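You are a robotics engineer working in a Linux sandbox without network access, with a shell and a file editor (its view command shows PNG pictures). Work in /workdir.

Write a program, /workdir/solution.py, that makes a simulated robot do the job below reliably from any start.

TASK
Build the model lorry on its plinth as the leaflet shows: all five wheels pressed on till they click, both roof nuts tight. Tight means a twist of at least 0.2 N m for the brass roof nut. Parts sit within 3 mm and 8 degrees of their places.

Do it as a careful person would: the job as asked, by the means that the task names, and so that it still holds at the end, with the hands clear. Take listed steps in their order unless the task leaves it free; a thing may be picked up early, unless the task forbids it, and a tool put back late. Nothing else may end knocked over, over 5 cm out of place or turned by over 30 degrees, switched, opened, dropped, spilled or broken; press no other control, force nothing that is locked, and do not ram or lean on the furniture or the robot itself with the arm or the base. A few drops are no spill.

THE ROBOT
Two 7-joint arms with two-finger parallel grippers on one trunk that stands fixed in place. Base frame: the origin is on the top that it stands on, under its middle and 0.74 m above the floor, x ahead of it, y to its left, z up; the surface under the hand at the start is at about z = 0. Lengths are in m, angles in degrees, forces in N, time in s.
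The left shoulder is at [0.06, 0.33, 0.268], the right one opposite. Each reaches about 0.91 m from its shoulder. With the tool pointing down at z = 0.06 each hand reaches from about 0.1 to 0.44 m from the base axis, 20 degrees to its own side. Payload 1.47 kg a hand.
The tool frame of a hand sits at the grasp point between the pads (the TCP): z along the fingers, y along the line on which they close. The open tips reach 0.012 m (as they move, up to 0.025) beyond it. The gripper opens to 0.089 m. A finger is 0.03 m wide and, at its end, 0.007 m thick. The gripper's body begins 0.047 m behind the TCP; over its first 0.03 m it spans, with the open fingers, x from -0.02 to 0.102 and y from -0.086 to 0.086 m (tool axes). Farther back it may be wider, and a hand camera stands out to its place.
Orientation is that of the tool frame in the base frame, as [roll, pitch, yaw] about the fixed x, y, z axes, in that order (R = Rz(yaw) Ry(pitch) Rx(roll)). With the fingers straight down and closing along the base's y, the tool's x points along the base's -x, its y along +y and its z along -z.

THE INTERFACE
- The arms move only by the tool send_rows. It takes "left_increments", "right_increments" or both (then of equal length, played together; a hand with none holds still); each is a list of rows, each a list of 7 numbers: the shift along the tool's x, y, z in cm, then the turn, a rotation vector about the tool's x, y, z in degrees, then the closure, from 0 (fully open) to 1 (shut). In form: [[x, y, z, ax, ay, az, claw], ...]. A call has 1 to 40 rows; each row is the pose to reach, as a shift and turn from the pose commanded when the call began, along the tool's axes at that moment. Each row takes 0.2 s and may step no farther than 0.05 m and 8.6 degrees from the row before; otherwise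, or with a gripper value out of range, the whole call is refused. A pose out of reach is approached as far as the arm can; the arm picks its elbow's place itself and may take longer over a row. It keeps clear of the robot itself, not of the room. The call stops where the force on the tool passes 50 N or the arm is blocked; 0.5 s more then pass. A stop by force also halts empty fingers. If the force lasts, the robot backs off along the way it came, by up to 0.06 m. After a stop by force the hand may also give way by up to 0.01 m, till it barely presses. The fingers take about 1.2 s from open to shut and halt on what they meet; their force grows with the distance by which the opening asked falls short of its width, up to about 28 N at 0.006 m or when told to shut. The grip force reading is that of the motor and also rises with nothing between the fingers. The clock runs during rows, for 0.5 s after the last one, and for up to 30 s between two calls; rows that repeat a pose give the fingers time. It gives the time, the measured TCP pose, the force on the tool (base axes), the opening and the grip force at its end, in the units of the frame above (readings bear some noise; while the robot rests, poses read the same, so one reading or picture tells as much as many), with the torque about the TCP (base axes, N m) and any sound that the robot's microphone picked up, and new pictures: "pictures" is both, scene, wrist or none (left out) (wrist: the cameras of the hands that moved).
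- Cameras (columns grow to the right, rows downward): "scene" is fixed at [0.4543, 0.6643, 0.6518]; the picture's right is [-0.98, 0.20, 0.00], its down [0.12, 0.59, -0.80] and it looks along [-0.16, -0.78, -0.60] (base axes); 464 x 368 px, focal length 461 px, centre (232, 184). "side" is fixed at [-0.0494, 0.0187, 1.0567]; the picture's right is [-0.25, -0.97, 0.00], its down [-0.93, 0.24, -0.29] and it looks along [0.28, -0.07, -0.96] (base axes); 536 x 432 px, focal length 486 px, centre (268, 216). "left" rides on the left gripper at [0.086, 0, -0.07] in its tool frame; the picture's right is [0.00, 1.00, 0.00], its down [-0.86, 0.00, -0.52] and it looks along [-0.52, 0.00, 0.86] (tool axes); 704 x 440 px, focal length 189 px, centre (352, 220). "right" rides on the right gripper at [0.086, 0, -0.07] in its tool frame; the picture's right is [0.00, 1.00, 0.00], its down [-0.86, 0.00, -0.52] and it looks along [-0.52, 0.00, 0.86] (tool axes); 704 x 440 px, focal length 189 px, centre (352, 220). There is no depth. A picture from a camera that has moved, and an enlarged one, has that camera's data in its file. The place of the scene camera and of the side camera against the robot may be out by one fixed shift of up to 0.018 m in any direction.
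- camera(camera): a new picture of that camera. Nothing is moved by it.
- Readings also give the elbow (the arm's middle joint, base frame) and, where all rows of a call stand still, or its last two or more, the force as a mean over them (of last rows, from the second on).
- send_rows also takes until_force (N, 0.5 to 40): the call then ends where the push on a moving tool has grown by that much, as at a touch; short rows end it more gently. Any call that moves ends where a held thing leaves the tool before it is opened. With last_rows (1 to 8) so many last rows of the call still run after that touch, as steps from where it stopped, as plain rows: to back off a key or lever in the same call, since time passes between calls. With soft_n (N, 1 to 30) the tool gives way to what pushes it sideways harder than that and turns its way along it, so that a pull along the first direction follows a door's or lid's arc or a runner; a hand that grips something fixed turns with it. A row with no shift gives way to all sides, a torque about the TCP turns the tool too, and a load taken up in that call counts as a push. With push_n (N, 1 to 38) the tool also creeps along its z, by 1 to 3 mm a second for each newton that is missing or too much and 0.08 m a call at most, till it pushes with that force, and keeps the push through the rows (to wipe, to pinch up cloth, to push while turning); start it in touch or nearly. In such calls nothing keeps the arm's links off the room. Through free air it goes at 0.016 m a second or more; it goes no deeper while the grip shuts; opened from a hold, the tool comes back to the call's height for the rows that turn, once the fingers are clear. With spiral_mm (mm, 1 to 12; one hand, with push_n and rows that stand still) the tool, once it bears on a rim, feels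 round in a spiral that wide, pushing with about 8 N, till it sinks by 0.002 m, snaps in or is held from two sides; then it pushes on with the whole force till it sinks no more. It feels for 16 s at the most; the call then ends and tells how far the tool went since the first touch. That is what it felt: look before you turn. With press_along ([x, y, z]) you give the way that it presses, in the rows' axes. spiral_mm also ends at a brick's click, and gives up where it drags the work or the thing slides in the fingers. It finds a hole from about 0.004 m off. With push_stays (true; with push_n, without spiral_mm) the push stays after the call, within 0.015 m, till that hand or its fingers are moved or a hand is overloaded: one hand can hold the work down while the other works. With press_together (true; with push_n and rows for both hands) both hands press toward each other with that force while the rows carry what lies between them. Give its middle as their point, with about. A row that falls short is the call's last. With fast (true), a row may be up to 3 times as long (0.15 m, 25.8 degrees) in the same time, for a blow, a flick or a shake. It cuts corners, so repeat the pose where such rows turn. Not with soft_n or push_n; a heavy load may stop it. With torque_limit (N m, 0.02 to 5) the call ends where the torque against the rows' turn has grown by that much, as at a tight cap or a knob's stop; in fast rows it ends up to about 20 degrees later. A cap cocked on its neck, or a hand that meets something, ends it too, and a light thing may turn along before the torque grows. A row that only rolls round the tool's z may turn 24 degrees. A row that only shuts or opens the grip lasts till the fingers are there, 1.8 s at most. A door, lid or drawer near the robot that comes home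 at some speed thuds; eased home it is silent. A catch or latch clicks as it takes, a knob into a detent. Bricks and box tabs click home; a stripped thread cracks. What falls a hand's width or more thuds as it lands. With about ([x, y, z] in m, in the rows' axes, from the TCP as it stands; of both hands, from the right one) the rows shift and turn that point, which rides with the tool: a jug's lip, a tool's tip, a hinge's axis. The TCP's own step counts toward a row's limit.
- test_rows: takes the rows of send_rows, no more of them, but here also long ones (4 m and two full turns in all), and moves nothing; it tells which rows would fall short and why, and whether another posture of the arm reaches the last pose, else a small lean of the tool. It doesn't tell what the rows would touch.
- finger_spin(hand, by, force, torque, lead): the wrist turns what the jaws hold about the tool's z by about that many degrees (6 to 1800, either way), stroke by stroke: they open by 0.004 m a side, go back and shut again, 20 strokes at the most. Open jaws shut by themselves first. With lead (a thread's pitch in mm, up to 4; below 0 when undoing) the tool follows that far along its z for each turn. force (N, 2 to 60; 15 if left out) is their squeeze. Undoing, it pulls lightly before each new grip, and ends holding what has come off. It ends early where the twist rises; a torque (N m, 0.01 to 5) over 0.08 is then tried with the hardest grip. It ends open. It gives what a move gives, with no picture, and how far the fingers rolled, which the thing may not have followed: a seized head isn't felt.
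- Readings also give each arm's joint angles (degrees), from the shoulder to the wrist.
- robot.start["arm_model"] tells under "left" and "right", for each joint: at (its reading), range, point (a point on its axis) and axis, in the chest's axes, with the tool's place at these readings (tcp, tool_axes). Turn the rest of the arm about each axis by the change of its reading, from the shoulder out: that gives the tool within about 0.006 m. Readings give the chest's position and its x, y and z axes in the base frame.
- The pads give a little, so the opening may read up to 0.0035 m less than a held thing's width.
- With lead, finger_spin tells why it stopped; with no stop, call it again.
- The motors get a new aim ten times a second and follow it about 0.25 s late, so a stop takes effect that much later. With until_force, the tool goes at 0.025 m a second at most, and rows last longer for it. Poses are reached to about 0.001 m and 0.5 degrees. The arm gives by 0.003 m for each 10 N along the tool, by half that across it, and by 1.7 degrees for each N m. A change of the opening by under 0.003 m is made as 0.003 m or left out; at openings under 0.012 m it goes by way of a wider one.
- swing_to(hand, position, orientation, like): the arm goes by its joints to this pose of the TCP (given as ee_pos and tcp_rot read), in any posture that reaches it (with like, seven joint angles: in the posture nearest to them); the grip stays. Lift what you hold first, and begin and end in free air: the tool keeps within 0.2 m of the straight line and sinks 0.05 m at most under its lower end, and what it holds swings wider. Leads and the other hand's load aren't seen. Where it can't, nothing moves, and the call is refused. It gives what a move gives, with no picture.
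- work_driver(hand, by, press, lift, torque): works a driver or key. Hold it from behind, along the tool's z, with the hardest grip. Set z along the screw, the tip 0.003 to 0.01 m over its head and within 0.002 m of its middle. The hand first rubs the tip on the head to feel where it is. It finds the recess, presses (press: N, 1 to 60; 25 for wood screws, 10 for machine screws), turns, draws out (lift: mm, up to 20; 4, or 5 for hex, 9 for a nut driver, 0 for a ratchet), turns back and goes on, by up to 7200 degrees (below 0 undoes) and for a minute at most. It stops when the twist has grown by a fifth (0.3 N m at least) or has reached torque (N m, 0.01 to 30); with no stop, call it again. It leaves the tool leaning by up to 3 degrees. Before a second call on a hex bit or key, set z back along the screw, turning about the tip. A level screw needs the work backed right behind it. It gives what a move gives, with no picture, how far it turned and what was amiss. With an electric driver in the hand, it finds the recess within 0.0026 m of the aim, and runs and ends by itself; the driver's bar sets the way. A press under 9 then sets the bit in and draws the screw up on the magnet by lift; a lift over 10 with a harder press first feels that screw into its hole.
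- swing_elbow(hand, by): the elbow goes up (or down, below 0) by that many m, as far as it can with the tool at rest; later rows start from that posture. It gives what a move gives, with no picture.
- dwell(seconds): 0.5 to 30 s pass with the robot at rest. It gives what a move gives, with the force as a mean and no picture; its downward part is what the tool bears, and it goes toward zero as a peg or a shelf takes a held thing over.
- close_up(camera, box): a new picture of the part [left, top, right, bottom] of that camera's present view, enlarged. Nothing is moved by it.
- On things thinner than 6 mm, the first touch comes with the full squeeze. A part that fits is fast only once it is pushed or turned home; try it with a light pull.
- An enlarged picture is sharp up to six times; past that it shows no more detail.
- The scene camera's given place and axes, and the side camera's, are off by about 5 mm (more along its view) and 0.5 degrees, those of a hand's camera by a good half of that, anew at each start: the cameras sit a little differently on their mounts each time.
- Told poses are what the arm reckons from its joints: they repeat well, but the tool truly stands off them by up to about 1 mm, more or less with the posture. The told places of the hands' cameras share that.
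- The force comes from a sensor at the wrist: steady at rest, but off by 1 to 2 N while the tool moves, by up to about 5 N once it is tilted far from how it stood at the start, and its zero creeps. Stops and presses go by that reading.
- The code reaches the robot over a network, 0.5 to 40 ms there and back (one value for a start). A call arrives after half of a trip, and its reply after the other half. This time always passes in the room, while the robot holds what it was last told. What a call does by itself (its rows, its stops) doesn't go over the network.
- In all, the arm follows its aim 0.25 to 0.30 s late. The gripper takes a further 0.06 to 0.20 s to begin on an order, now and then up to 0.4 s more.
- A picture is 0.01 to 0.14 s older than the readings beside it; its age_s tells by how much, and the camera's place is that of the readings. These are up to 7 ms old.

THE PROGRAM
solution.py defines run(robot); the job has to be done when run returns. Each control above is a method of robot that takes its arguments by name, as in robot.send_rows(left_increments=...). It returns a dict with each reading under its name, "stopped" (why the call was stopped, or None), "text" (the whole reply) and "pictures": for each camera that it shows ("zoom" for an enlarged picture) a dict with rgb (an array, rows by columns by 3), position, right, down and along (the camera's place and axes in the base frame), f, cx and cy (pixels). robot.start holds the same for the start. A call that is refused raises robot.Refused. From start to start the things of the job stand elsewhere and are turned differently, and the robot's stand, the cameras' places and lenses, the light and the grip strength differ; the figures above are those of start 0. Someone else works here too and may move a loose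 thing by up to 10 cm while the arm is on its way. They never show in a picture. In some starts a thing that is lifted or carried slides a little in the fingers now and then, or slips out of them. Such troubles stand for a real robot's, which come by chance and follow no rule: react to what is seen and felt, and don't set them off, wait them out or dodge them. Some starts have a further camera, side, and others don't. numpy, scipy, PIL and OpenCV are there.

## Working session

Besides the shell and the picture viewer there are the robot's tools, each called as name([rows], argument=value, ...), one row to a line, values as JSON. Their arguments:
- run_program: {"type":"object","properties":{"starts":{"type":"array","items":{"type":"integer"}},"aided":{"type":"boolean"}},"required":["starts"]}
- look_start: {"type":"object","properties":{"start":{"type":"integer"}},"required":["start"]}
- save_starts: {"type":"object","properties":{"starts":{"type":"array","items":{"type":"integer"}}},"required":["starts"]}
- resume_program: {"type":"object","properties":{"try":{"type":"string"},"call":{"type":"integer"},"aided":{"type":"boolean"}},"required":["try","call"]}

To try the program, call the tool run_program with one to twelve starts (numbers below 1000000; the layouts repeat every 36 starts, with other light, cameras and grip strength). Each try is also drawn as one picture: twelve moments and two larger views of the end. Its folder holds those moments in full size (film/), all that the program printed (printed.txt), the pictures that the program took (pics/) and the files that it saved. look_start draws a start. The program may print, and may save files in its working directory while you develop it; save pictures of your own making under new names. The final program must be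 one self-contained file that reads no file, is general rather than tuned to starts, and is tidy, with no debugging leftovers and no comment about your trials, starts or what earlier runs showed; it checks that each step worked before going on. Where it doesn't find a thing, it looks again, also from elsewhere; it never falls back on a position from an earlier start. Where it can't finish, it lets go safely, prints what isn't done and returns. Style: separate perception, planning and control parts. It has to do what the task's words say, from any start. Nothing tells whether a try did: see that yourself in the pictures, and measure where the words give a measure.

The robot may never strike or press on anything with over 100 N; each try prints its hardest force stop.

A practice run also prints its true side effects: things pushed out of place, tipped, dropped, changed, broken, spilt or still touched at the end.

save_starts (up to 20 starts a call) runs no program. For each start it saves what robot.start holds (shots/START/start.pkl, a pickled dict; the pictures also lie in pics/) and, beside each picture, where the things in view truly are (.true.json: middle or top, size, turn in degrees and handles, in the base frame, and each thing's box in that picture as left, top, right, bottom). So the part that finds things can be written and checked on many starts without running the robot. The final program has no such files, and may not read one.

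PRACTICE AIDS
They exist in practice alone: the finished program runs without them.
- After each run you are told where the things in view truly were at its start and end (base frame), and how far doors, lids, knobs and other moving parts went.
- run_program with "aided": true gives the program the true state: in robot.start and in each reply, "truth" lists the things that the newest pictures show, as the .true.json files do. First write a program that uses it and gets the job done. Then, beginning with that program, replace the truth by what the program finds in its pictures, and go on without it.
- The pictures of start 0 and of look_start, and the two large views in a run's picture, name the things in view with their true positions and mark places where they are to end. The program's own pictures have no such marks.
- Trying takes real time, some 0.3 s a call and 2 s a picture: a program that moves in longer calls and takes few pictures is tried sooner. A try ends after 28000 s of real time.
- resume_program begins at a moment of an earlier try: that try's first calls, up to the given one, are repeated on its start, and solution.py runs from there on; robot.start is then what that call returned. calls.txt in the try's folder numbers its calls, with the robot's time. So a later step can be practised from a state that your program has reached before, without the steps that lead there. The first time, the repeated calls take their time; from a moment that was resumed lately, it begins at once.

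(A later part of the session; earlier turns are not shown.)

run_program(starts=[0], aided=true)

```text
start 0: the program ran to its end; ended at 3 s after 7 calls; force stops 1, the hardest at 69 N; side effects: none; picture: runs/003_start0/film.png
truly, at the start (base frame, m): lorry chassis middle [0.337, -0.117, 0.067], turned -72.0 degrees; small clockwork unit middle [0.314, 0.139, 0.019], turned -55.0 degrees; teal bonnet middle [0.391, 0.124, 0.016], turned 150.0 degrees; brass radiator middle [0.444, 0.222, 0.021], turned 47.0 degrees; red cab seat middle [0.261, 0.249, 0.02], turned 74.0 degrees; cream cab roof middle [0.573, -0.429, 0.005], turned 75.0 degrees; wooden load bed middle [0.443, -0.483, 0.025], turned -22.0 degrees; teal sideboard middle [0.284, -0.322, 0.024], turned -97.0 degrees; teal sideboard middle [0.32, -0.326, 0.024], turned -97.0 degrees; cream tailboard middle [0.356, -0.331, 0.024], turned -97.0 degrees; lorry wheel middle [0.136, 0.125, 0.026], turned -95.0 degrees; lorry wheel middle [0.13, 0.049, 0.026], turned -95.0 degrees; lorry wheel middle [0.182, 0.121, 0.026], turned -95.0 degrees; lorry wheel middle [0.175, 0.045, 0.026], turned -95.0 degrees; steering wheel middle [0.151, -0.14, 0.005], turned 17.0 degrees; brass roof nut middle [0.274, -0.514, 0.007], turned -177.0 degrees
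truly, at the end (base frame, m): lorry chassis middle [0.337, -0.117, 0.067], turned -72.0 degrees; small clockwork unit middle [0.314, 0.139, 0.019], turned -55.0 degrees; teal bonnet middle [0.391, 0.124, 0.016], turned 150.0 degrees; brass radiator middle [0.444, 0.222, 0.021], turned 47.0 degrees; red cab seat middle [0.261, 0.249, 0.02], turned 74.0 degrees; cream cab roof middle [0.573, -0.429, 0.005], turned 75.0 degrees; wooden load bed middle [0.443, -0.483, 0.025], turned -22.0 degrees; teal sideboard middle [0.284, -0.322, 0.024], turned -97.0 degrees; teal sideboard middle [0.32, -0.326, 0.024], turned -97.0 degrees; cream tailboard middle [0.356, -0.331, 0.024], turned -97.0 degrees; lorry wheel middle [0.136, 0.125, 0.026], turned -95.0 degrees; lorry wheel middle [0.13, 0.049, 0.026], turned -95.0 degrees; lorry wheel middle [0.182, 0.121, 0.026], turned -95.0 degrees; lorry wheel middle [0.175, 0.045, 0.026], turned -95.0 degrees; steering wheel middle [0.151, -0.14, 0.005], turned 17.0 degrees; brass roof nut middle [0.274, -0.514, 0.007], turned -177.0 degrees
40, 704, 3) 831.3 690.8 528.0 4.40 times; it has an f, cx and cy of its own
scene [0, 50, 150, 300] (368, 464, 3) 678.4 341.5 197.2 1.47 times; it has an f, cx and cy of its own
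[{'name': 'lorry chassis', 'centre': [0.337, -0.117, 0.067], 'size': [0.256, 0.11, 0.133], 'yaw': -72.0, 'tilt': 0, 'foot_top_z': [0.0, 0.133]}, {'name': 'small clockwork unit', 'centre': [0.314, 0.139, 0.019], 'size': [0.034, 0.034, 0.037], 'yaw': -55.0, 'tilt': 0, 'foot_top_z': [0.0, 0.037]}, {'name': 'teal bonnet', 'centre': [0.391, 0.124, 0.016], 'size': [0.039, 0.04, 0.031], 'yaw': 150.0, 'tilt': 0, 'foot_top_z': [0.0, 0.031]}, {'name': 'brass radiator', 'centre': [0.444, 0.222, 0.021], 'size': [0.011, 0.044, 0.042], 'yaw': 47.0, 'tilt': 0, 'foot_top_z': [0.0, 0.042]}, {'name': 'red cab seat', 'centre': [0.261, 0.249, 0.02], 'size': [0.024, 0.038, 0.04], 'yaw': 74.0, 'tilt': 0, 'foot_top_z': [0.0, 0.04]}, {'name': 'cream cab roof', 'centre': [0.573, -0.429, 0.005], 'size': [0.076, 0.056, 0.01], 'yaw': 75.0, 'tilt': 0, 'foot_top_z': [0.0, 0.01]}, {'name': 'wooden load bed', 'centre': [0.443, -0.483, 0.025], 'size': [0.102, 0.057, 0.05], 'yaw': -22.0, 'tilt': 0, 'foot_top_z': [0.0, 0.05]}, {'name': 'teal sideboard', 'centre': [0.284, -0.322, 0.024], 'size': [0.076, 0.007, 0.035], 'yaw': -97.0, 'tilt': 0, 'foot_top_z': [0.006, 0.041]}, {'name': 'teal sideboard', 'centre': [0.32, -0.326, 0.024], 'size': [0.076, 0.007, 0.035], 'yaw': -97.0, 'tilt': 0, 'foot_top_z': [0.006, 0.041]}, {'name': 'cream tailboard', 'centre': [0.356, -0.331, 0.024], 'size': [0.051, 0.007, 0.035], 'yaw': -97.0, 'tilt': 0, 'foot_top_z': [0.006, 0.041]}, {'name': 'lorry wheel', 'centre': [0.136, 0.125, 0.026], 'size': [0.044, 0.044, 0.013], 'yaw': -95.0, 'tilt': 90, 'foot_top_z': [0.003, 0.049]}, {'name': 'lorry wheel', 'centre': [0.13, 0.049, 0.026], 'size': [0.044, 0.044, 0.013], 'yaw': -95.0, 'tilt': 90, 'foot_top_z': [0.003, 0.049]}, {'name': 'lorry wheel', 'centre': [0.182, 0.121, 0.026], 'size':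 [0.044, 0.044, 0.013], 'yaw': -95.0, 'tilt': 90, 'foot_top_z': [0.003, 0.049]}, {'name': 'lorry wheel', 'centre': [0.175, 0.045, 0.026], 'size': [0.044, 0.044, 0.013], 'yaw': -95.0, 'tilt': 90, 'foot_top_z': [0.003, 0.049]}, {'name': 'steering wheel', 'centre': [0.151, -0.14, 0.005], 'size': [0.026, 0.026, 0.009], 'yaw': 17.0, 'tilt': 0, 'foot_top_z': [0.0, 0.009]}, {'name': 'brass roof nut', 'centre': [0.274, -0.514, 0.007], 'size': [0.025, 0.025, 0.013], 'yaw': -177.0, 'tilt': 0, 'foot_top_z': [0.0, 0.013]}]
```

```bash
cd /workdir; ls -R runs/003_start0; cat runs/003_start0/calls.txt; cut -c1-400 runs/003_start0/printed.txt
```

```text
runs/003_start0:
calls.txt
film
film.png
pics
printed.txt
solution.py

runs/003_start0/film:
00_0s.png
01_0s.png
02_0s.png
03_0s.png
04_0s.png
05_0s.png
06_3s.png
07_3s.png
08_3s.png
09_3s.png
10_3s.png
11_3s.png

runs/003_start0/pics:
000_left.json
000_left.png
000_right.json
000_right.png
000_scene.json
000_scene.png
000_side.json
000_side.png
003_left.json
003_left.png
004_zoom.json
004_zoom.png
005_zoom.json
005_zoom.png
006_zoom.json
006_zoom.png
007_zoom.json
007_zoom.png
1 1.3 s swing_to
2 2.5 s swing_to
3 2.5 s camera
4 2.5 s close_up
5 2.5 s close_up
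6 2.6 s close_up
7 2.6 s close_up
dict_keys(['stopped', 'text', 'clock', 'left_ee_pos', 'left_tcp_rot', 'left_wrist_force', 'left_ft_torque', 'left_grip_width', 'left_gripper_force', 'left_joint angles', 'left_elbow', 'right_ee_pos', 'right_tcp_rot', 'right_wrist_force', 'right_ft_torque', 'right_grip_width', 'right_gripper_force', 'right_joint angles', 'right_elbow', 'chest position', 'chest axes', 'truth', 'pictures', 'arm_model
clock: 1.3
left_ee_pos: [0.4586, -0.0613, 0.2558]
left_tcp_rot: [-180.0, 0.0, 179.9]
left_wrist_force: [-0.2, -0.2, 0.5]
left_ft_torque: [0.02, -0.03, 0.0]
left_grip_width: 0.0887
left_gripper_force: 0.0
left_joint angles: [40.0, 16.4, 5.2, 91.6, -1.6, 72.1, -134.6]
left_elbow: [0.159, 0.241, 0.534]
right_ee_pos: [0.3476, -0.5614, 0.3017]
right_tcp_rot: [-174.9, -1.8, -174.1]
right_wrist_force: [0.9, 1.2, 1.3]
right_ft_torque: [-0.05, 0.03, -0.01]
right_grip_width: 0.0887
right_gripper_force: 0.0
right_joint angles: [-77.0, -28.7, 33.4, 127.8, 11.3, 74.1, 124.6]
right_elbow: [0.0651, -0.2238, 0.546]
chest position: [-0.0001, -0.0, 0.2681]
chest axes: [[1.0, -0.0008, 0.0], [0.0008, 1.0, -0.0001], [0.0, 0.0001, 1.0]]
stops so far: 1, the hardest at 69 N
stopped (right hand): the force on the tool passed its limit at 69 N (the readings are from after the stop); the commanded pose is now the measured one
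clock: 2.5
left_ee_pos: [0.4706, -0.1496, 0.2]
left_tcp_rot: [179.8, 20.0, -179.7]
left_wrist_force: [-0.1, -0.1, -0.1]
left_ft_torque: [0.01, 0.0, -0.01]
left_grip_width: 0.0887
left_gripper_force: 0.0
left_joint angles: [56.4, 24.3, -2.6, 93.6, -19.5, 51.9, -114.8]
left_elbow: [0.155, 0.1911, 0.513]
right_ee_pos: [0.3494, -0.5597, 0.303]
right_tcp_rot: [-176.6, -0.8, -175.3]
right_wrist_force: [0.8, 7.0, 2.4]
right_ft_torque: [-0.69, 0.08, 0.07]
right_grip_width: 0.0887
right_gripper_force: 0.0
right_joint angles: [-77.1, -28.0, 32.8, 127.0, 12.4, 75.1, 125.1]
right_elbow: [0.066, -0.228, 0.547]
chest position: [0.0, 0.0001, 0.2681]
chest axes: [[1.0, -0.0001, 0.0], [0.0001, 1.0, -0.0001], [0.0, 0.0001, 1.0]]
stops so far: 1, the hardest at 69 N
taken {'position': array([ 0.3662, -0.1494,  0.2366]), 'right': array([-0.005 ,  1.    ,  0.0043]), 'down': array([ 6.267e-01, -2.000e-04,  7.793e-01]), 'along': array([ 0.7793,  0.0066, -0.6267]), 'f': 188.9, 'cx': 352.0, 'cy': 220.0, 'age_s': 0.045}
left [150, 0, 550, 300] (440, 704, 3) 277.1 354.9 322.7 1.47 times; it has an f, cx and cy of its own
left [250, 100, 367, 173] (440, 704, 3) 1136.8 613.7 722.4 6.02 times; it has an f, cx and cy of its own
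left [250, 100, 300, 200] (440, 704, 3) 831.3 690.8 528.0 4.40 times; it has an f, cx and cy of its own
scene [0, 50, 150, 300] (368, 464, 3) 678.4 341.5 197.2 1.47 times; it has an f, cx and cy of its own
[{'name': 'lorry chassis', 'centre': [0.337, -0.117, 0.067], 'size': [0.256, 0.11, 0.133], 'yaw': -72.0, 'tilt': 0, 'foot_top_z': [0.0, 0.133]}, {'name': 'small clockwork unit', 'centre': [0.314, 0.139, 0.019], 'size': [0.034, 0.034, 0.037], 'yaw': -55.0, 'tilt': 0, 'foot_top_z': [0.0, 0.037]}, {'name': 'teal bonnet', 'centre': [0.391, 0.124, 0.016], 'size': [0.039, 0.04, 0.031], 'yaw': 150.0, 'ti
```

View /workdir/runs/003_start0/film.png

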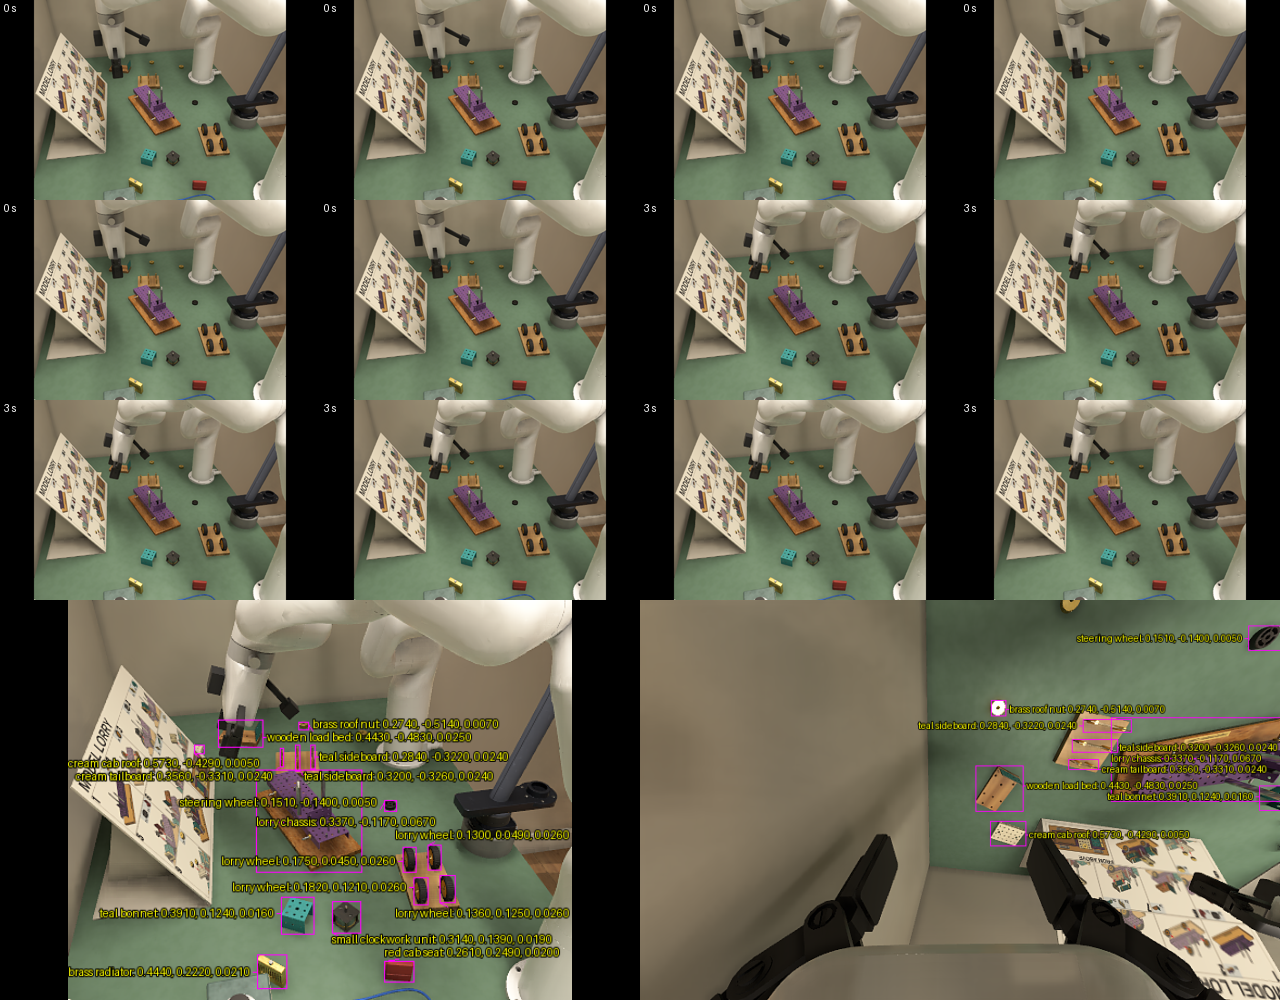

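View /workdir/runs/003_start0/pics/003_left.png

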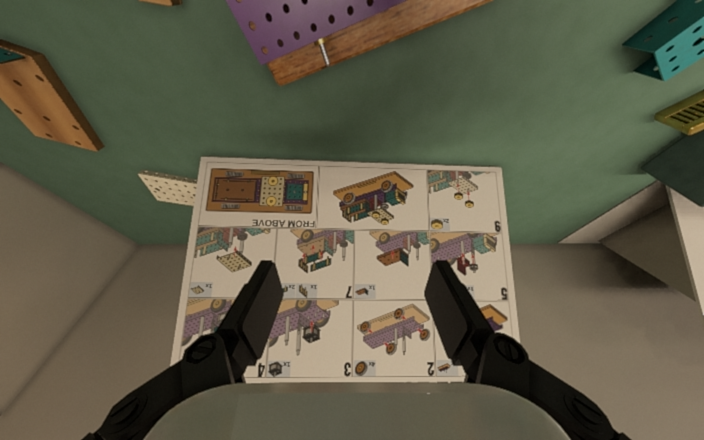

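View /workdir/runs/003_start0/pics/005_zoom.png

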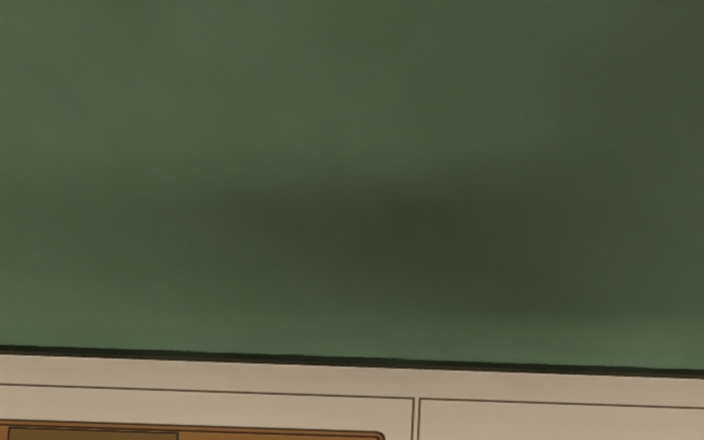

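```bash
cd /workdir; cat > solution.py <<'EOF'
import numpy as np, pickle, cv2
from scipy.spatial.transform import Rotation as Rot
def run(robot):
    def zoom(cam,box):
        r=robot.close_up(camera=cam,box=box)
    R=Rot.from_euler('xyz',[180,0,180],degrees=True)
    R2=Rot.from_euler('y',-45,degrees=True)*R
    r=robot.swing_to(hand='left',position=[0.50,-0.15,0.27],orientation=list(R2.as_euler('xyz',degrees=True)))
    print(r['text'])
    r=robot.camera(camera='left')
    for y in range(20,290,66):
        for x in range(180,510,110):
            zoom('left',[x,y,x+117,y+73])
EOF
```

```text
(no output)
```

run_program(starts=[0])

```text
start 0: the program ran to its end; ended at 2 s after 17 calls; force stops 0; side effects: none; picture: runs/004_start0/film.png
truly, at the start (base frame, m): lorry chassis middle [0.337, -0.117, 0.067], turned -72.0 degrees; small clockwork unit middle [0.314, 0.139, 0.019], turned -55.0 degrees; teal bonnet middle [0.391, 0.124, 0.016], turned 150.0 degrees; brass radiator middle [0.444, 0.222, 0.021], turned 47.0 degrees; red cab seat middle [0.261, 0.249, 0.02], turned 74.0 degrees; cream cab roof middle [0.573, -0.429, 0.005], turned 75.0 degrees; wooden load bed middle [0.443, -0.483, 0.025], turned -22.0 degrees; teal sideboard middle [0.284, -0.322, 0.024], turned -97.0 degrees; teal sideboard middle [0.32, -0.326, 0.024], turned -97.0 degrees; cream tailboard middle [0.356, -0.331, 0.024], turned -97.0 degrees; lorry wheel middle [0.136, 0.125, 0.026], turned -95.0 degrees; lorry wheel middle [0.13, 0.049, 0.026], turned -95.0 degrees; lorry wheel middle [0.182, 0.121, 0.026], turned -95.0 degrees; lorry wheel middle [0.175, 0.045, 0.026], turned -95.0 degrees; steering wheel middle [0.151, -0.14, 0.005],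 turned 17.0 degrees; brass roof nut middle [0.274, -0.514, 0.007], turned -177.0 degrees
truly, at the end (base frame, m): lorry chassis middle [0.337, -0.117, 0.067], turned -72.0 degrees; small clockwork unit middle [0.314, 0.139, 0.019], turned -55.0 degrees; teal bonnet middle [0.391, 0.124, 0.016], turned 150.0 degrees; brass radiator middle [0.444, 0.222, 0.021], turned 47.0 degrees; red cab seat middle [0.261, 0.249, 0.02], turned 74.0 degrees; cream cab roof middle [0.573, -0.429, 0.005], turned 75.0 degrees; wooden load bed middle [0.443, -0.483, 0.025], turned -22.0 degrees; teal sideboard middle [0.284, -0.322, 0.024], turned -97.0 degrees; teal sideboard middle [0.32, -0.326, 0.024], turned -97.0 degrees; cream tailboard middle [0.356, -0.331, 0.024], turned -97.0 degrees; lorry wheel middle [0.136, 0.125, 0.026], turned -95.0 degrees; lorry wheel middle [0.13, 0.049, 0.026], turned -95.0 degrees; lorry wheel middle [0.182, 0.121, 0.026], turned -95.0 degrees; lorry wheel middle [0.175, 0.045, 0.026], turned -95.0 degrees; steering wheel middle [0.151, -0.14, 0.005], turned 17.0 degrees; brass roof nut middle [0.274, -0.514, 0.007], turned -177.0 degrees
clock: 1.7
left_ee_pos: [0.5003, -0.1499, 0.2701]
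left_tcp_rot: [-179.8, 44.7, -179.8]
left_wrist_force: [-0.1, 0.1, 0.2]
left_ft_torque: [-0.01, 0.02, -0.04]
left_grip_width: 0.0887
left_gripper_force: 0.0
left_joint angles: [69.1, 18.8, -14.5, 99.1, -46.8, 45.5, -94.6]
left_elbow: [0.123, 0.2021, 0.5292]
right_ee_pos: [0.4488, -0.4575, 0.2824]
right_tcp_rot: [-180.0, 0.0, -180.0]
right_wrist_force: [0.0, 0.0, 0.1]
right_ft_torque: [0.0, 0.0, 0.0]
right_grip_width: 0.0887
right_gripper_force: 0.0
right_joint angles: [-77.4, -22.7, 51.0, 121.3, 18.1, 74.3, 146.2]
right_elbow: [0.0821, -0.2401, 0.5509]
chest position: [0.0, 0.0001, 0.2681]
chest axes: [[1.0, 0.0, 0.0], [0.0, 1.0, 0.0], [0.0, 0.0, 1.0]]
```

```bash
cd /workdir; python3 -c "
import cv2,json,glob,numpy as np
big=np.zeros((2700,4300,3),np.uint8)
for f in sorted(glob.glob('runs/004_start0/pics/*zoom.png')):
    j=json.load(open(f[:-3]+'json')); im=cv2.imread(f)
    x=int(round(2112-j['cx'])); y=int(round(1320-j['cy']))
    big[y:y+440,x:x+704]=im
big=big[100:2100,1050:3150][::-1,::-1]
cv2.imwrite('v/leaf.png',big)
"
```

```text
(no output)
```

View /workdir/v/leaf.png

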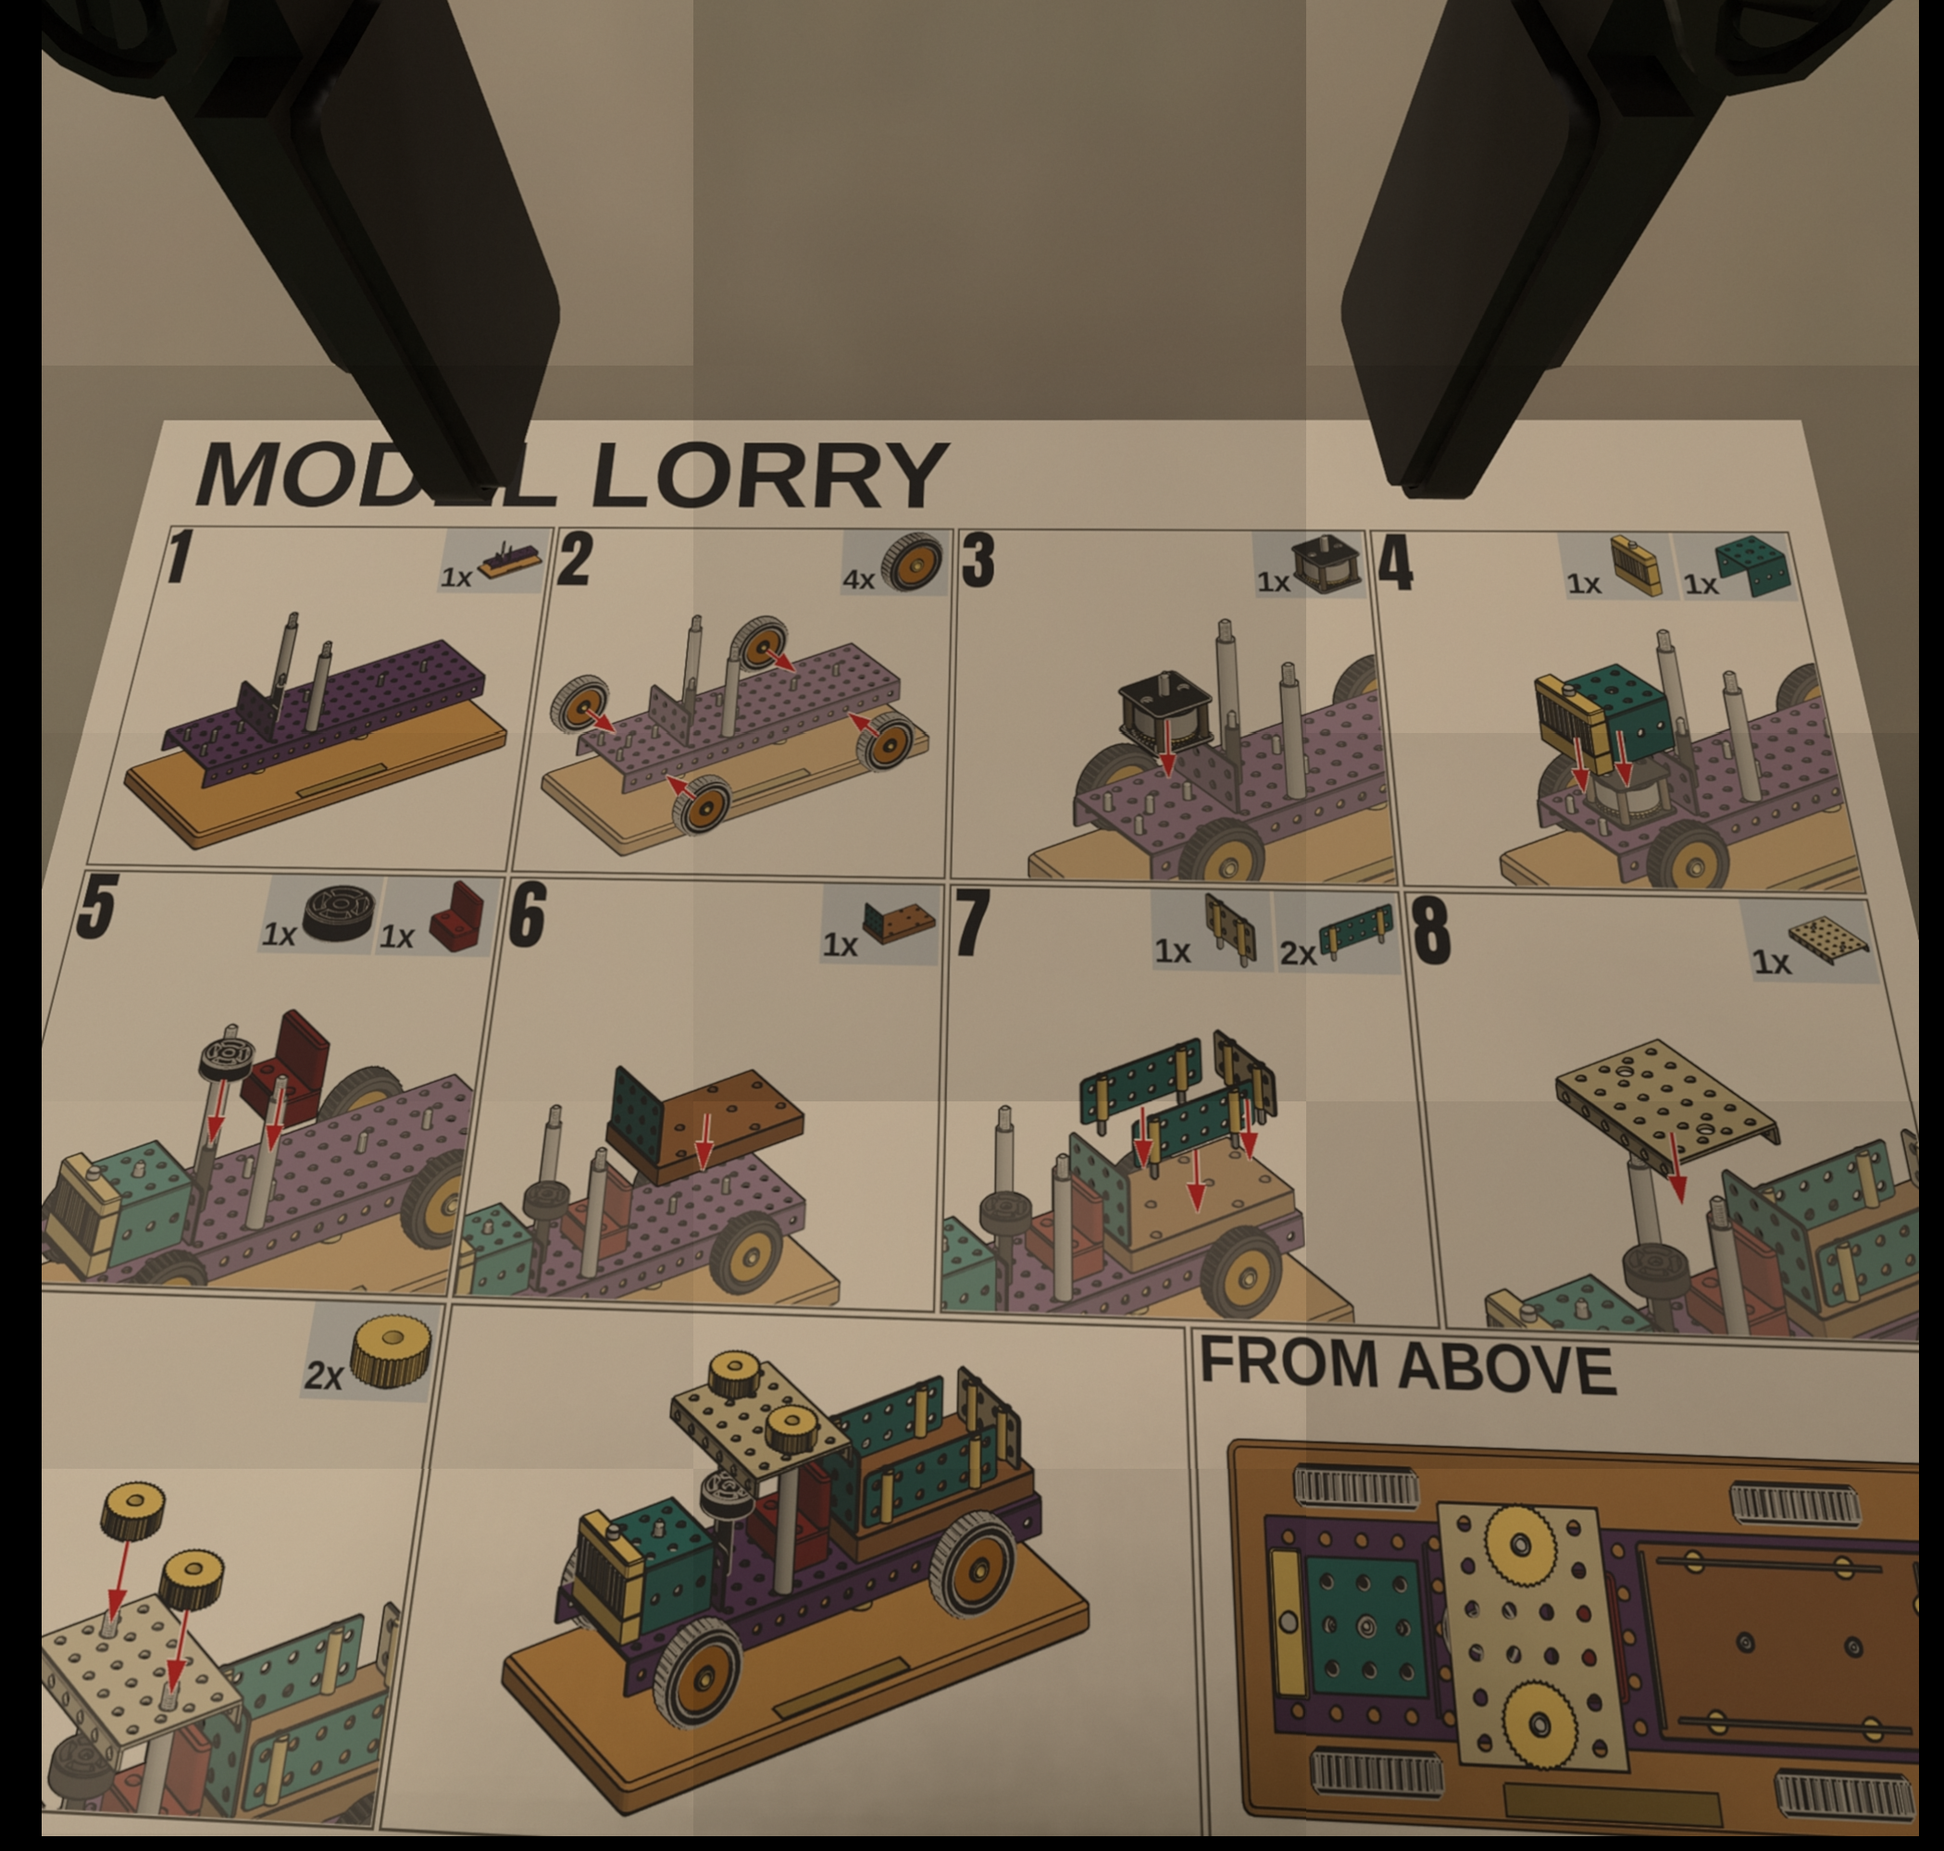

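```bash
cd /workdir; mkdir -p exp
cat > exp/base.py <<'EOF'
import numpy as np, pickle, cv2, time, json
from scipy.spatial.transform import Rotation as Rot
def pose(p,R):
    T=np.eye(4); T[:3,:3]=R; T[:3,3]=p; return T
def Rz(a): return Rot.from_euler('z',a,degrees=True).as_matrix()
def Ry(a): return Rot.from_euler('y',a,degrees=True).as_matrix()
def Rx(a): return Rot.from_euler('x',a,degrees=True).as_matrix()
def down(yaw,tilt=0):
    # tool x heading = yaw; tilt>0 leans the fingers toward tool -x (away from camera)
    return Rz(yaw)@np.diag([1.,-1,-1])@Ry(-tilt)
CAM=np.array([0.086,0,-0.07])
class B:
    def __init__(s,robot):
        s.r=robot; s.last=robot.start; s.claw={'left':0.,'right':0.}
        for h in s.claw:
            s.claw[h]=float(np.clip(1-s.last[h+'_grip_width']/0.0887,0,1))
            if s.last[h+'_gripper_force']>8: s.claw[h]=1.
    def T(s,h):
        return pose(s.last[h+'_ee_pos'],Rot.from_euler('xyz',s.last[h+'_tcp_rot'],degrees=True).as_matrix())
    def note(s,r,h,tag=''):
        s.last=r
        extra=r['text'].split('chest axes')[1].split('\n',1)[1:] if 'chest axes' in r['text'] else r['text']
        print(tag,h,'t',r['clock'],r[h+'_ee_pos'],r[h+'_tcp_rot'],'F',r[h+'_wrist_force'],'M',r[h+'_ft_torque'],'w',r[h+'_grip_width'],r[h+'_gripper_force'],extra)
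        return r
    def rows(s,h,T,claw=None,step=0.04,hold=0,ang=8):
        D=np.linalg.inv(s.T(h))@T
        rv=Rot.from_matrix(D[:3,:3]).as_rotvec(degrees=True)
        n=int(max(1,np.ceil(np.linalg.norm(D[:3,3])/step),np.ceil(np.linalg.norm(rv)/ang)))
        if claw is not None: s.claw[h]=claw
        return [[*map(float,D[:3,3]*100*min(1,k/n)),*map(float,rv*min(1,k/n)),s.claw[h]] for k in range(1,n+1+hold)]
    def go(s,h,T,claw=None,step=0.04,hold=1,tag='go',**kw):
        rows=s.rows(h,T,claw,step,hold)
        while len(rows)>40:
            s.last=s.r.send_rows(**{h+'_increments':rows[:38]})
            rows=s.rows(h,T,claw,step,hold)
        return s.note(s.r.send_rows(**{h+'_increments':rows},**kw),h,tag)
    def rel(s,h,d,**kw):
        T=s.T(h); T[:3,3]+=d; return s.go(h,T,**kw)
    def grip(s,h,width):
        s.claw[h]=float(np.clip(1-width/0.0887,0,1))
        return s.note(s.r.send_rows(**{h+'_increments':[[0,0,0,0,0,0,s.claw[h]]]*2}),h,'grip')
    def still(s,h,n,**kw):
        return s.note(s.r.send_rows(**{h+'_increments':[[0,0,0,0,0,0,s.claw[h]]]*n},**kw),h,'still')
    def swing(s,h,T,like=None):
        kw={} if like is None else {'like':[float(x) for x in like]}
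        return s.note(s.r.swing_to(hand=h,position=[float(x) for x in T[:3,3]],orientation=[float(x) for x in Rot.from_matrix(T[:3,:3]).as_euler('xyz',degrees=True)],**kw),h,'swing')
    def zoom(s,h,P,size):
        T=s.T(h); q=T[:3,:3].T@(np.array(P)-T[:3,3])-CAM
        x=q[1]; y=q@[-0.8557,0,-0.5175]; z=q@[-0.5175,0,0.8557]
        u=352+188.9*x/z; v=220+188.9*y/z; hh=max(36.6,188.9*size/2*np.linalg.norm(q)/z/z); w=hh*1.6
        u=np.clip(u,w,704-w); v=np.clip(v,hh,440-hh)
        return s.r.close_up(camera=h,box=[int(round(x)) for x in (u-w,v-hh,u+w,v+hh)])['pictures']['zoom']
    def look(s,h,P,yaw,elev,dist,size,tilt=None,shoot=True):
        # camera at azimuth yaw from P, elevation elev
        c=np.array(P)+dist*np.array([np.cos(np.radians(yaw))*np.cos(np.radians(elev)),np.sin(np.radians(yaw))*np.cos(np.radians(elev)),np.sin(np.radians(elev))])
        if tilt is None: tilt=max(0,75-elev)
        R=down(yaw,tilt)
        s.go(h,pose(c-R@CAM,R),tag='look')
        if shoot: return s.zoom(h,P,size)
EOF
cat > exp/e1.py <<'EOF'
def run(robot):
    b=B(robot); t0=time.time()
    C=np.array([0.337,-0.117,0]); R=Rz(-72)
    for yaw in (180,-72+180-0,-72-0+360-60):
        pass
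    for yaw in (180,130,90,230):
        for xx in (-0.07,0.0,0.07):
            P=C+R@[xx,0,0.05]
            b.look('left',P,yaw,80,0.19,0.10)
            print(b.last['left_joint angles'],time.time()-t0)
    for xx in (-0.07,0.0,0.07):
        P=C+R@[xx,0,0.07]
        b.look('left',P,198,35,0.2,0.13)
        print(b.last['left_joint angles'],time.time()-t0)
EOF
cat exp/base.py exp/e1.py > solution.py
```

```text
(no output)
```

run_program(starts=[0])

```text
start 0: the program ran to its end; ended at 25 s after 30 calls; force stops 0; side effects: none; picture: runs/005_start0/film.png
truly, at the start (base frame, m): lorry chassis middle [0.337, -0.117, 0.067], turned -72.0 degrees; small clockwork unit middle [0.314, 0.139, 0.019], turned -55.0 degrees; teal bonnet middle [0.391, 0.124, 0.016], turned 150.0 degrees; brass radiator middle [0.444, 0.222, 0.021], turned 47.0 degrees; red cab seat middle [0.261, 0.249, 0.02], turned 74.0 degrees; cream cab roof middle [0.573, -0.429, 0.005], turned 75.0 degrees; wooden load bed middle [0.443, -0.483, 0.025], turned -22.0 degrees; teal sideboard middle [0.284, -0.322, 0.024], turned -97.0 degrees; teal sideboard middle [0.32, -0.326, 0.024], turned -97.0 degrees; cream tailboard middle [0.356, -0.331, 0.024], turned -97.0 degrees; lorry wheel middle [0.136, 0.125, 0.026], turned -95.0 degrees; lorry wheel middle [0.13, 0.049, 0.026], turned -95.0 degrees; lorry wheel middle [0.182, 0.121, 0.026], turned -95.0 degrees; lorry wheel middle [0.175, 0.045, 0.026], turned -95.0 degrees; steering wheel middle [0.151, -0.14, 0.005], turned 17.0 degrees; brass roof nut middle [0.274, -0.514, 0.007], turned -177.0 degrees
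truly, at the end (base frame, m): lorry chassis middle [0.337, -0.117, 0.067], turned -72.0 degrees; small clockwork unit middle [0.314, 0.139, 0.019], turned -55.0 degrees; teal bonnet middle [0.391, 0.124, 0.016], turned 150.0 degrees; brass radiator middle [0.444, 0.222, 0.021], turned 47.0 degrees; red cab seat middle [0.261, 0.249, 0.02], turned 74.0 degrees; cream cab roof middle [0.573, -0.429, 0.005], turned 75.0 degrees; wooden load bed middle [0.443, -0.483, 0.025], turned -22.0 degrees; teal sideboard middle [0.284, -0.322, 0.024], turned -97.0 degrees; teal sideboard middle [0.32, -0.326, 0.024], turned -97.0 degrees; cream tailboard middle [0.356, -0.331, 0.024], turned -97.0 degrees; lorry wheel middle [0.136, 0.125, 0.026], turned -95.0 degrees; lorry wheel middle [0.13, 0.049, 0.026], turned -95.0 degrees; lorry wheel middle [0.182, 0.121, 0.026], turned -95.0 degrees; lorry wheel middle [0.175, 0.045, 0.026], turned -95.0 degrees; steering wheel middle [0.151, -0.14, 0.005], turned 17.0 degrees; brass roof nut middle [0.274, -0.514, 0.007], turned -177.0 degrees
-0.01, -0.01, 0.0] w 0.0887 0.0 []
[45.0, 19.9, 9.8, 101.9, -3.9, 58.7, -123.8] 5.242352724075317
look left t 4.0 [0.4113, -0.1837, 0.1674] [179.9, 0.0, -180.0] F [0.0, 0.0, -0.1] M [-0.02, 0.0, 0.0] w 0.0887 0.0 []
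[48.0, 33.2, 10.3, 81.7, -6.2, 65.8, -120.8] 7.497546195983887
look left t 6.2 [0.3493, -0.091, 0.1675] [-179.9, 0.2, 130.0] F [0.0, -0.1, 0.4] M [-0.01, 0.0, 0.0] w 0.0887 0.1 []
[36.4, 11.9, 20.2, 113.5, -4.9, 55.3, -171.0] 11.036144495010376
look left t 7.5 [0.3714, -0.1573, 0.1667] [-179.9, 0.1, 130.1] F [0.0, -0.2, 0.4] M [0.02, 0.0, 0.0] w 0.0887 0.1 []
[43.1, 24.6, 17.0, 95.8, -8.0, 60.7, -167.4] 13.238368034362793
look left t 8.7 [0.3924, -0.2244, 0.1664] [179.8, -0.3, 130.0] F [0.0, 0.1, 0.1] M [-0.04, 0.0, 0.0] w 0.0887 0.0 []
[48.2, 39.8, 16.6, 72.0, -11.4, 70.1, -164.9] 15.504683017730713
look left t 10.6 [0.3149, -0.103, 0.1673] [179.9, 0.1, 89.8] F [-0.1, 0.0, 0.2] M [0.0, -0.01, 0.01] w 0.0887 0.2 []
[-10.8, 49.2, 88.1, 111.6, -51.8, 74.6, -175.4] 18.49724793434143
look left t 11.8 [0.3377, -0.1699, 0.1675] [180.0, 0.1, 89.9] F [0.0, -0.2, 0.3] M [0.02, 0.0, -0.01] w 0.0887 0.1 []
[5.2, 58.1, 83.4, 93.4, -58.2, 82.6, -175.5] 20.86912250518799
look left t 13.7 [0.3573, -0.2317, 0.1674] [-179.9, -0.1, 90.2] F [-0.1, -0.2, 0.2] M [0.01, -0.02, 0.0] w 0.0887 0.1 []
[22.1, 85.1, 107.5, 71.6, -90.7, 108.2, -175.5] 23.727105855941772
look left t 18.9 [0.3497, -0.0101, 0.1667] [-179.7, -0.1, -129.9] F [-0.1, -0.1, 0.1] M [0.01, -0.01, 0.0] w 0.0887 0.0 []
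[-20.8, 92.3, 113.3, 120.7, -79.9, 110.9, -28.6] 29.803403615951538
look left t 20.1 [0.3704, -0.0769, 0.166] [179.8, 0.0, -130.0] F [0.1, 0.0, 0.1] M [0.0, 0.02, 0.0] w 0.0887 0.0 []
[-8.9, 88.7, 110.1, 106.5, -82.6, 108.9, -31.0] 31.94512391090393
look left t 21.3 [0.3926, -0.1423, 0.1679] [179.9, 0.0, -130.0] F [0.1, -0.1, 0.2] M [0.01, 0.02, -0.01] w 0.0887 0.1 []
[3.3, 85.5, 107.4, 89.8, -85.3, 107.4, -35.5] 34.06195783615112
look left t 23.5 [0.2655, -0.0671, 0.1856] [-179.5, 40.1, -161.8] F [-0.1, 0.0, 0.2] M [-0.01, 0.01, -0.03] w 0.0887 0.1 []
[7.4, 69.4, 103.4, 122.2, -88.6, 123.6, -36.9] 37.309730768203735
look left t 24.5 [0.2809, -0.1164, 0.1854] [179.4, 39.8, -162.3] F [-0.1, 0.0, 0.4] M [-0.01, 0.02, -0.03] w 0.0887 0.1 []
[14.9, 68.8, 98.6, 110.9, -92.2, 122.1, -42.0] 39.807438135147095
look left t 25.3 [0.281, -0.1161, 0.1856] [179.6, 39.9, -162.3] F [-0.1, 0.0, 0.3] M [-0.01, 0.01, -0.03] w 0.0887 0.1 []
[14.8, 68.8, 98.6, 111.1, -92.3, 122.0, -42.0] 41.67835021018982
```

```bash
cd /workdir; cat > mont.py <<'EOF'
import sys,glob,cv2,numpy as np
# mont.py run first count cols [scale]
run=glob.glob(f'runs/{int(sys.argv[1]):03d}_*')[0]
fs=[f for f in sorted(glob.glob(run+'/pics/*.png'),key=lambda f:int(f.split('/')[-1].split('_')[0])) if not f.split('/')[-1].startswith('000')]
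a,n,c=map(int,sys.argv[2:5]); sc=float(sys.argv[5]) if len(sys.argv)>5 else 1
ims=[]
for f in fs[a:a+n]:
    im=cv2.resize(cv2.imread(f),(704,440)); 
    im=(255*(im/255.)**0.75).astype(np.uint8)
    im=cv2.resize(im,None,fx=sc,fy=sc,interpolation=cv2.INTER_AREA)
    cv2.putText(im,f.split('/')[-1][:-4],(3,14),0,0.5,(0,255,255),1); ims.append(im)
while len(ims)%c: ims.append(ims[0]*0)
cv2.imwrite('v/m.png',np.vstack([np.hstack(ims[i:i+c]) for i in range(0,len(ims),c)])); print(len(fs))
EOF
python3 mont.py 5 0 15 3 0.8
```

```text
15
```

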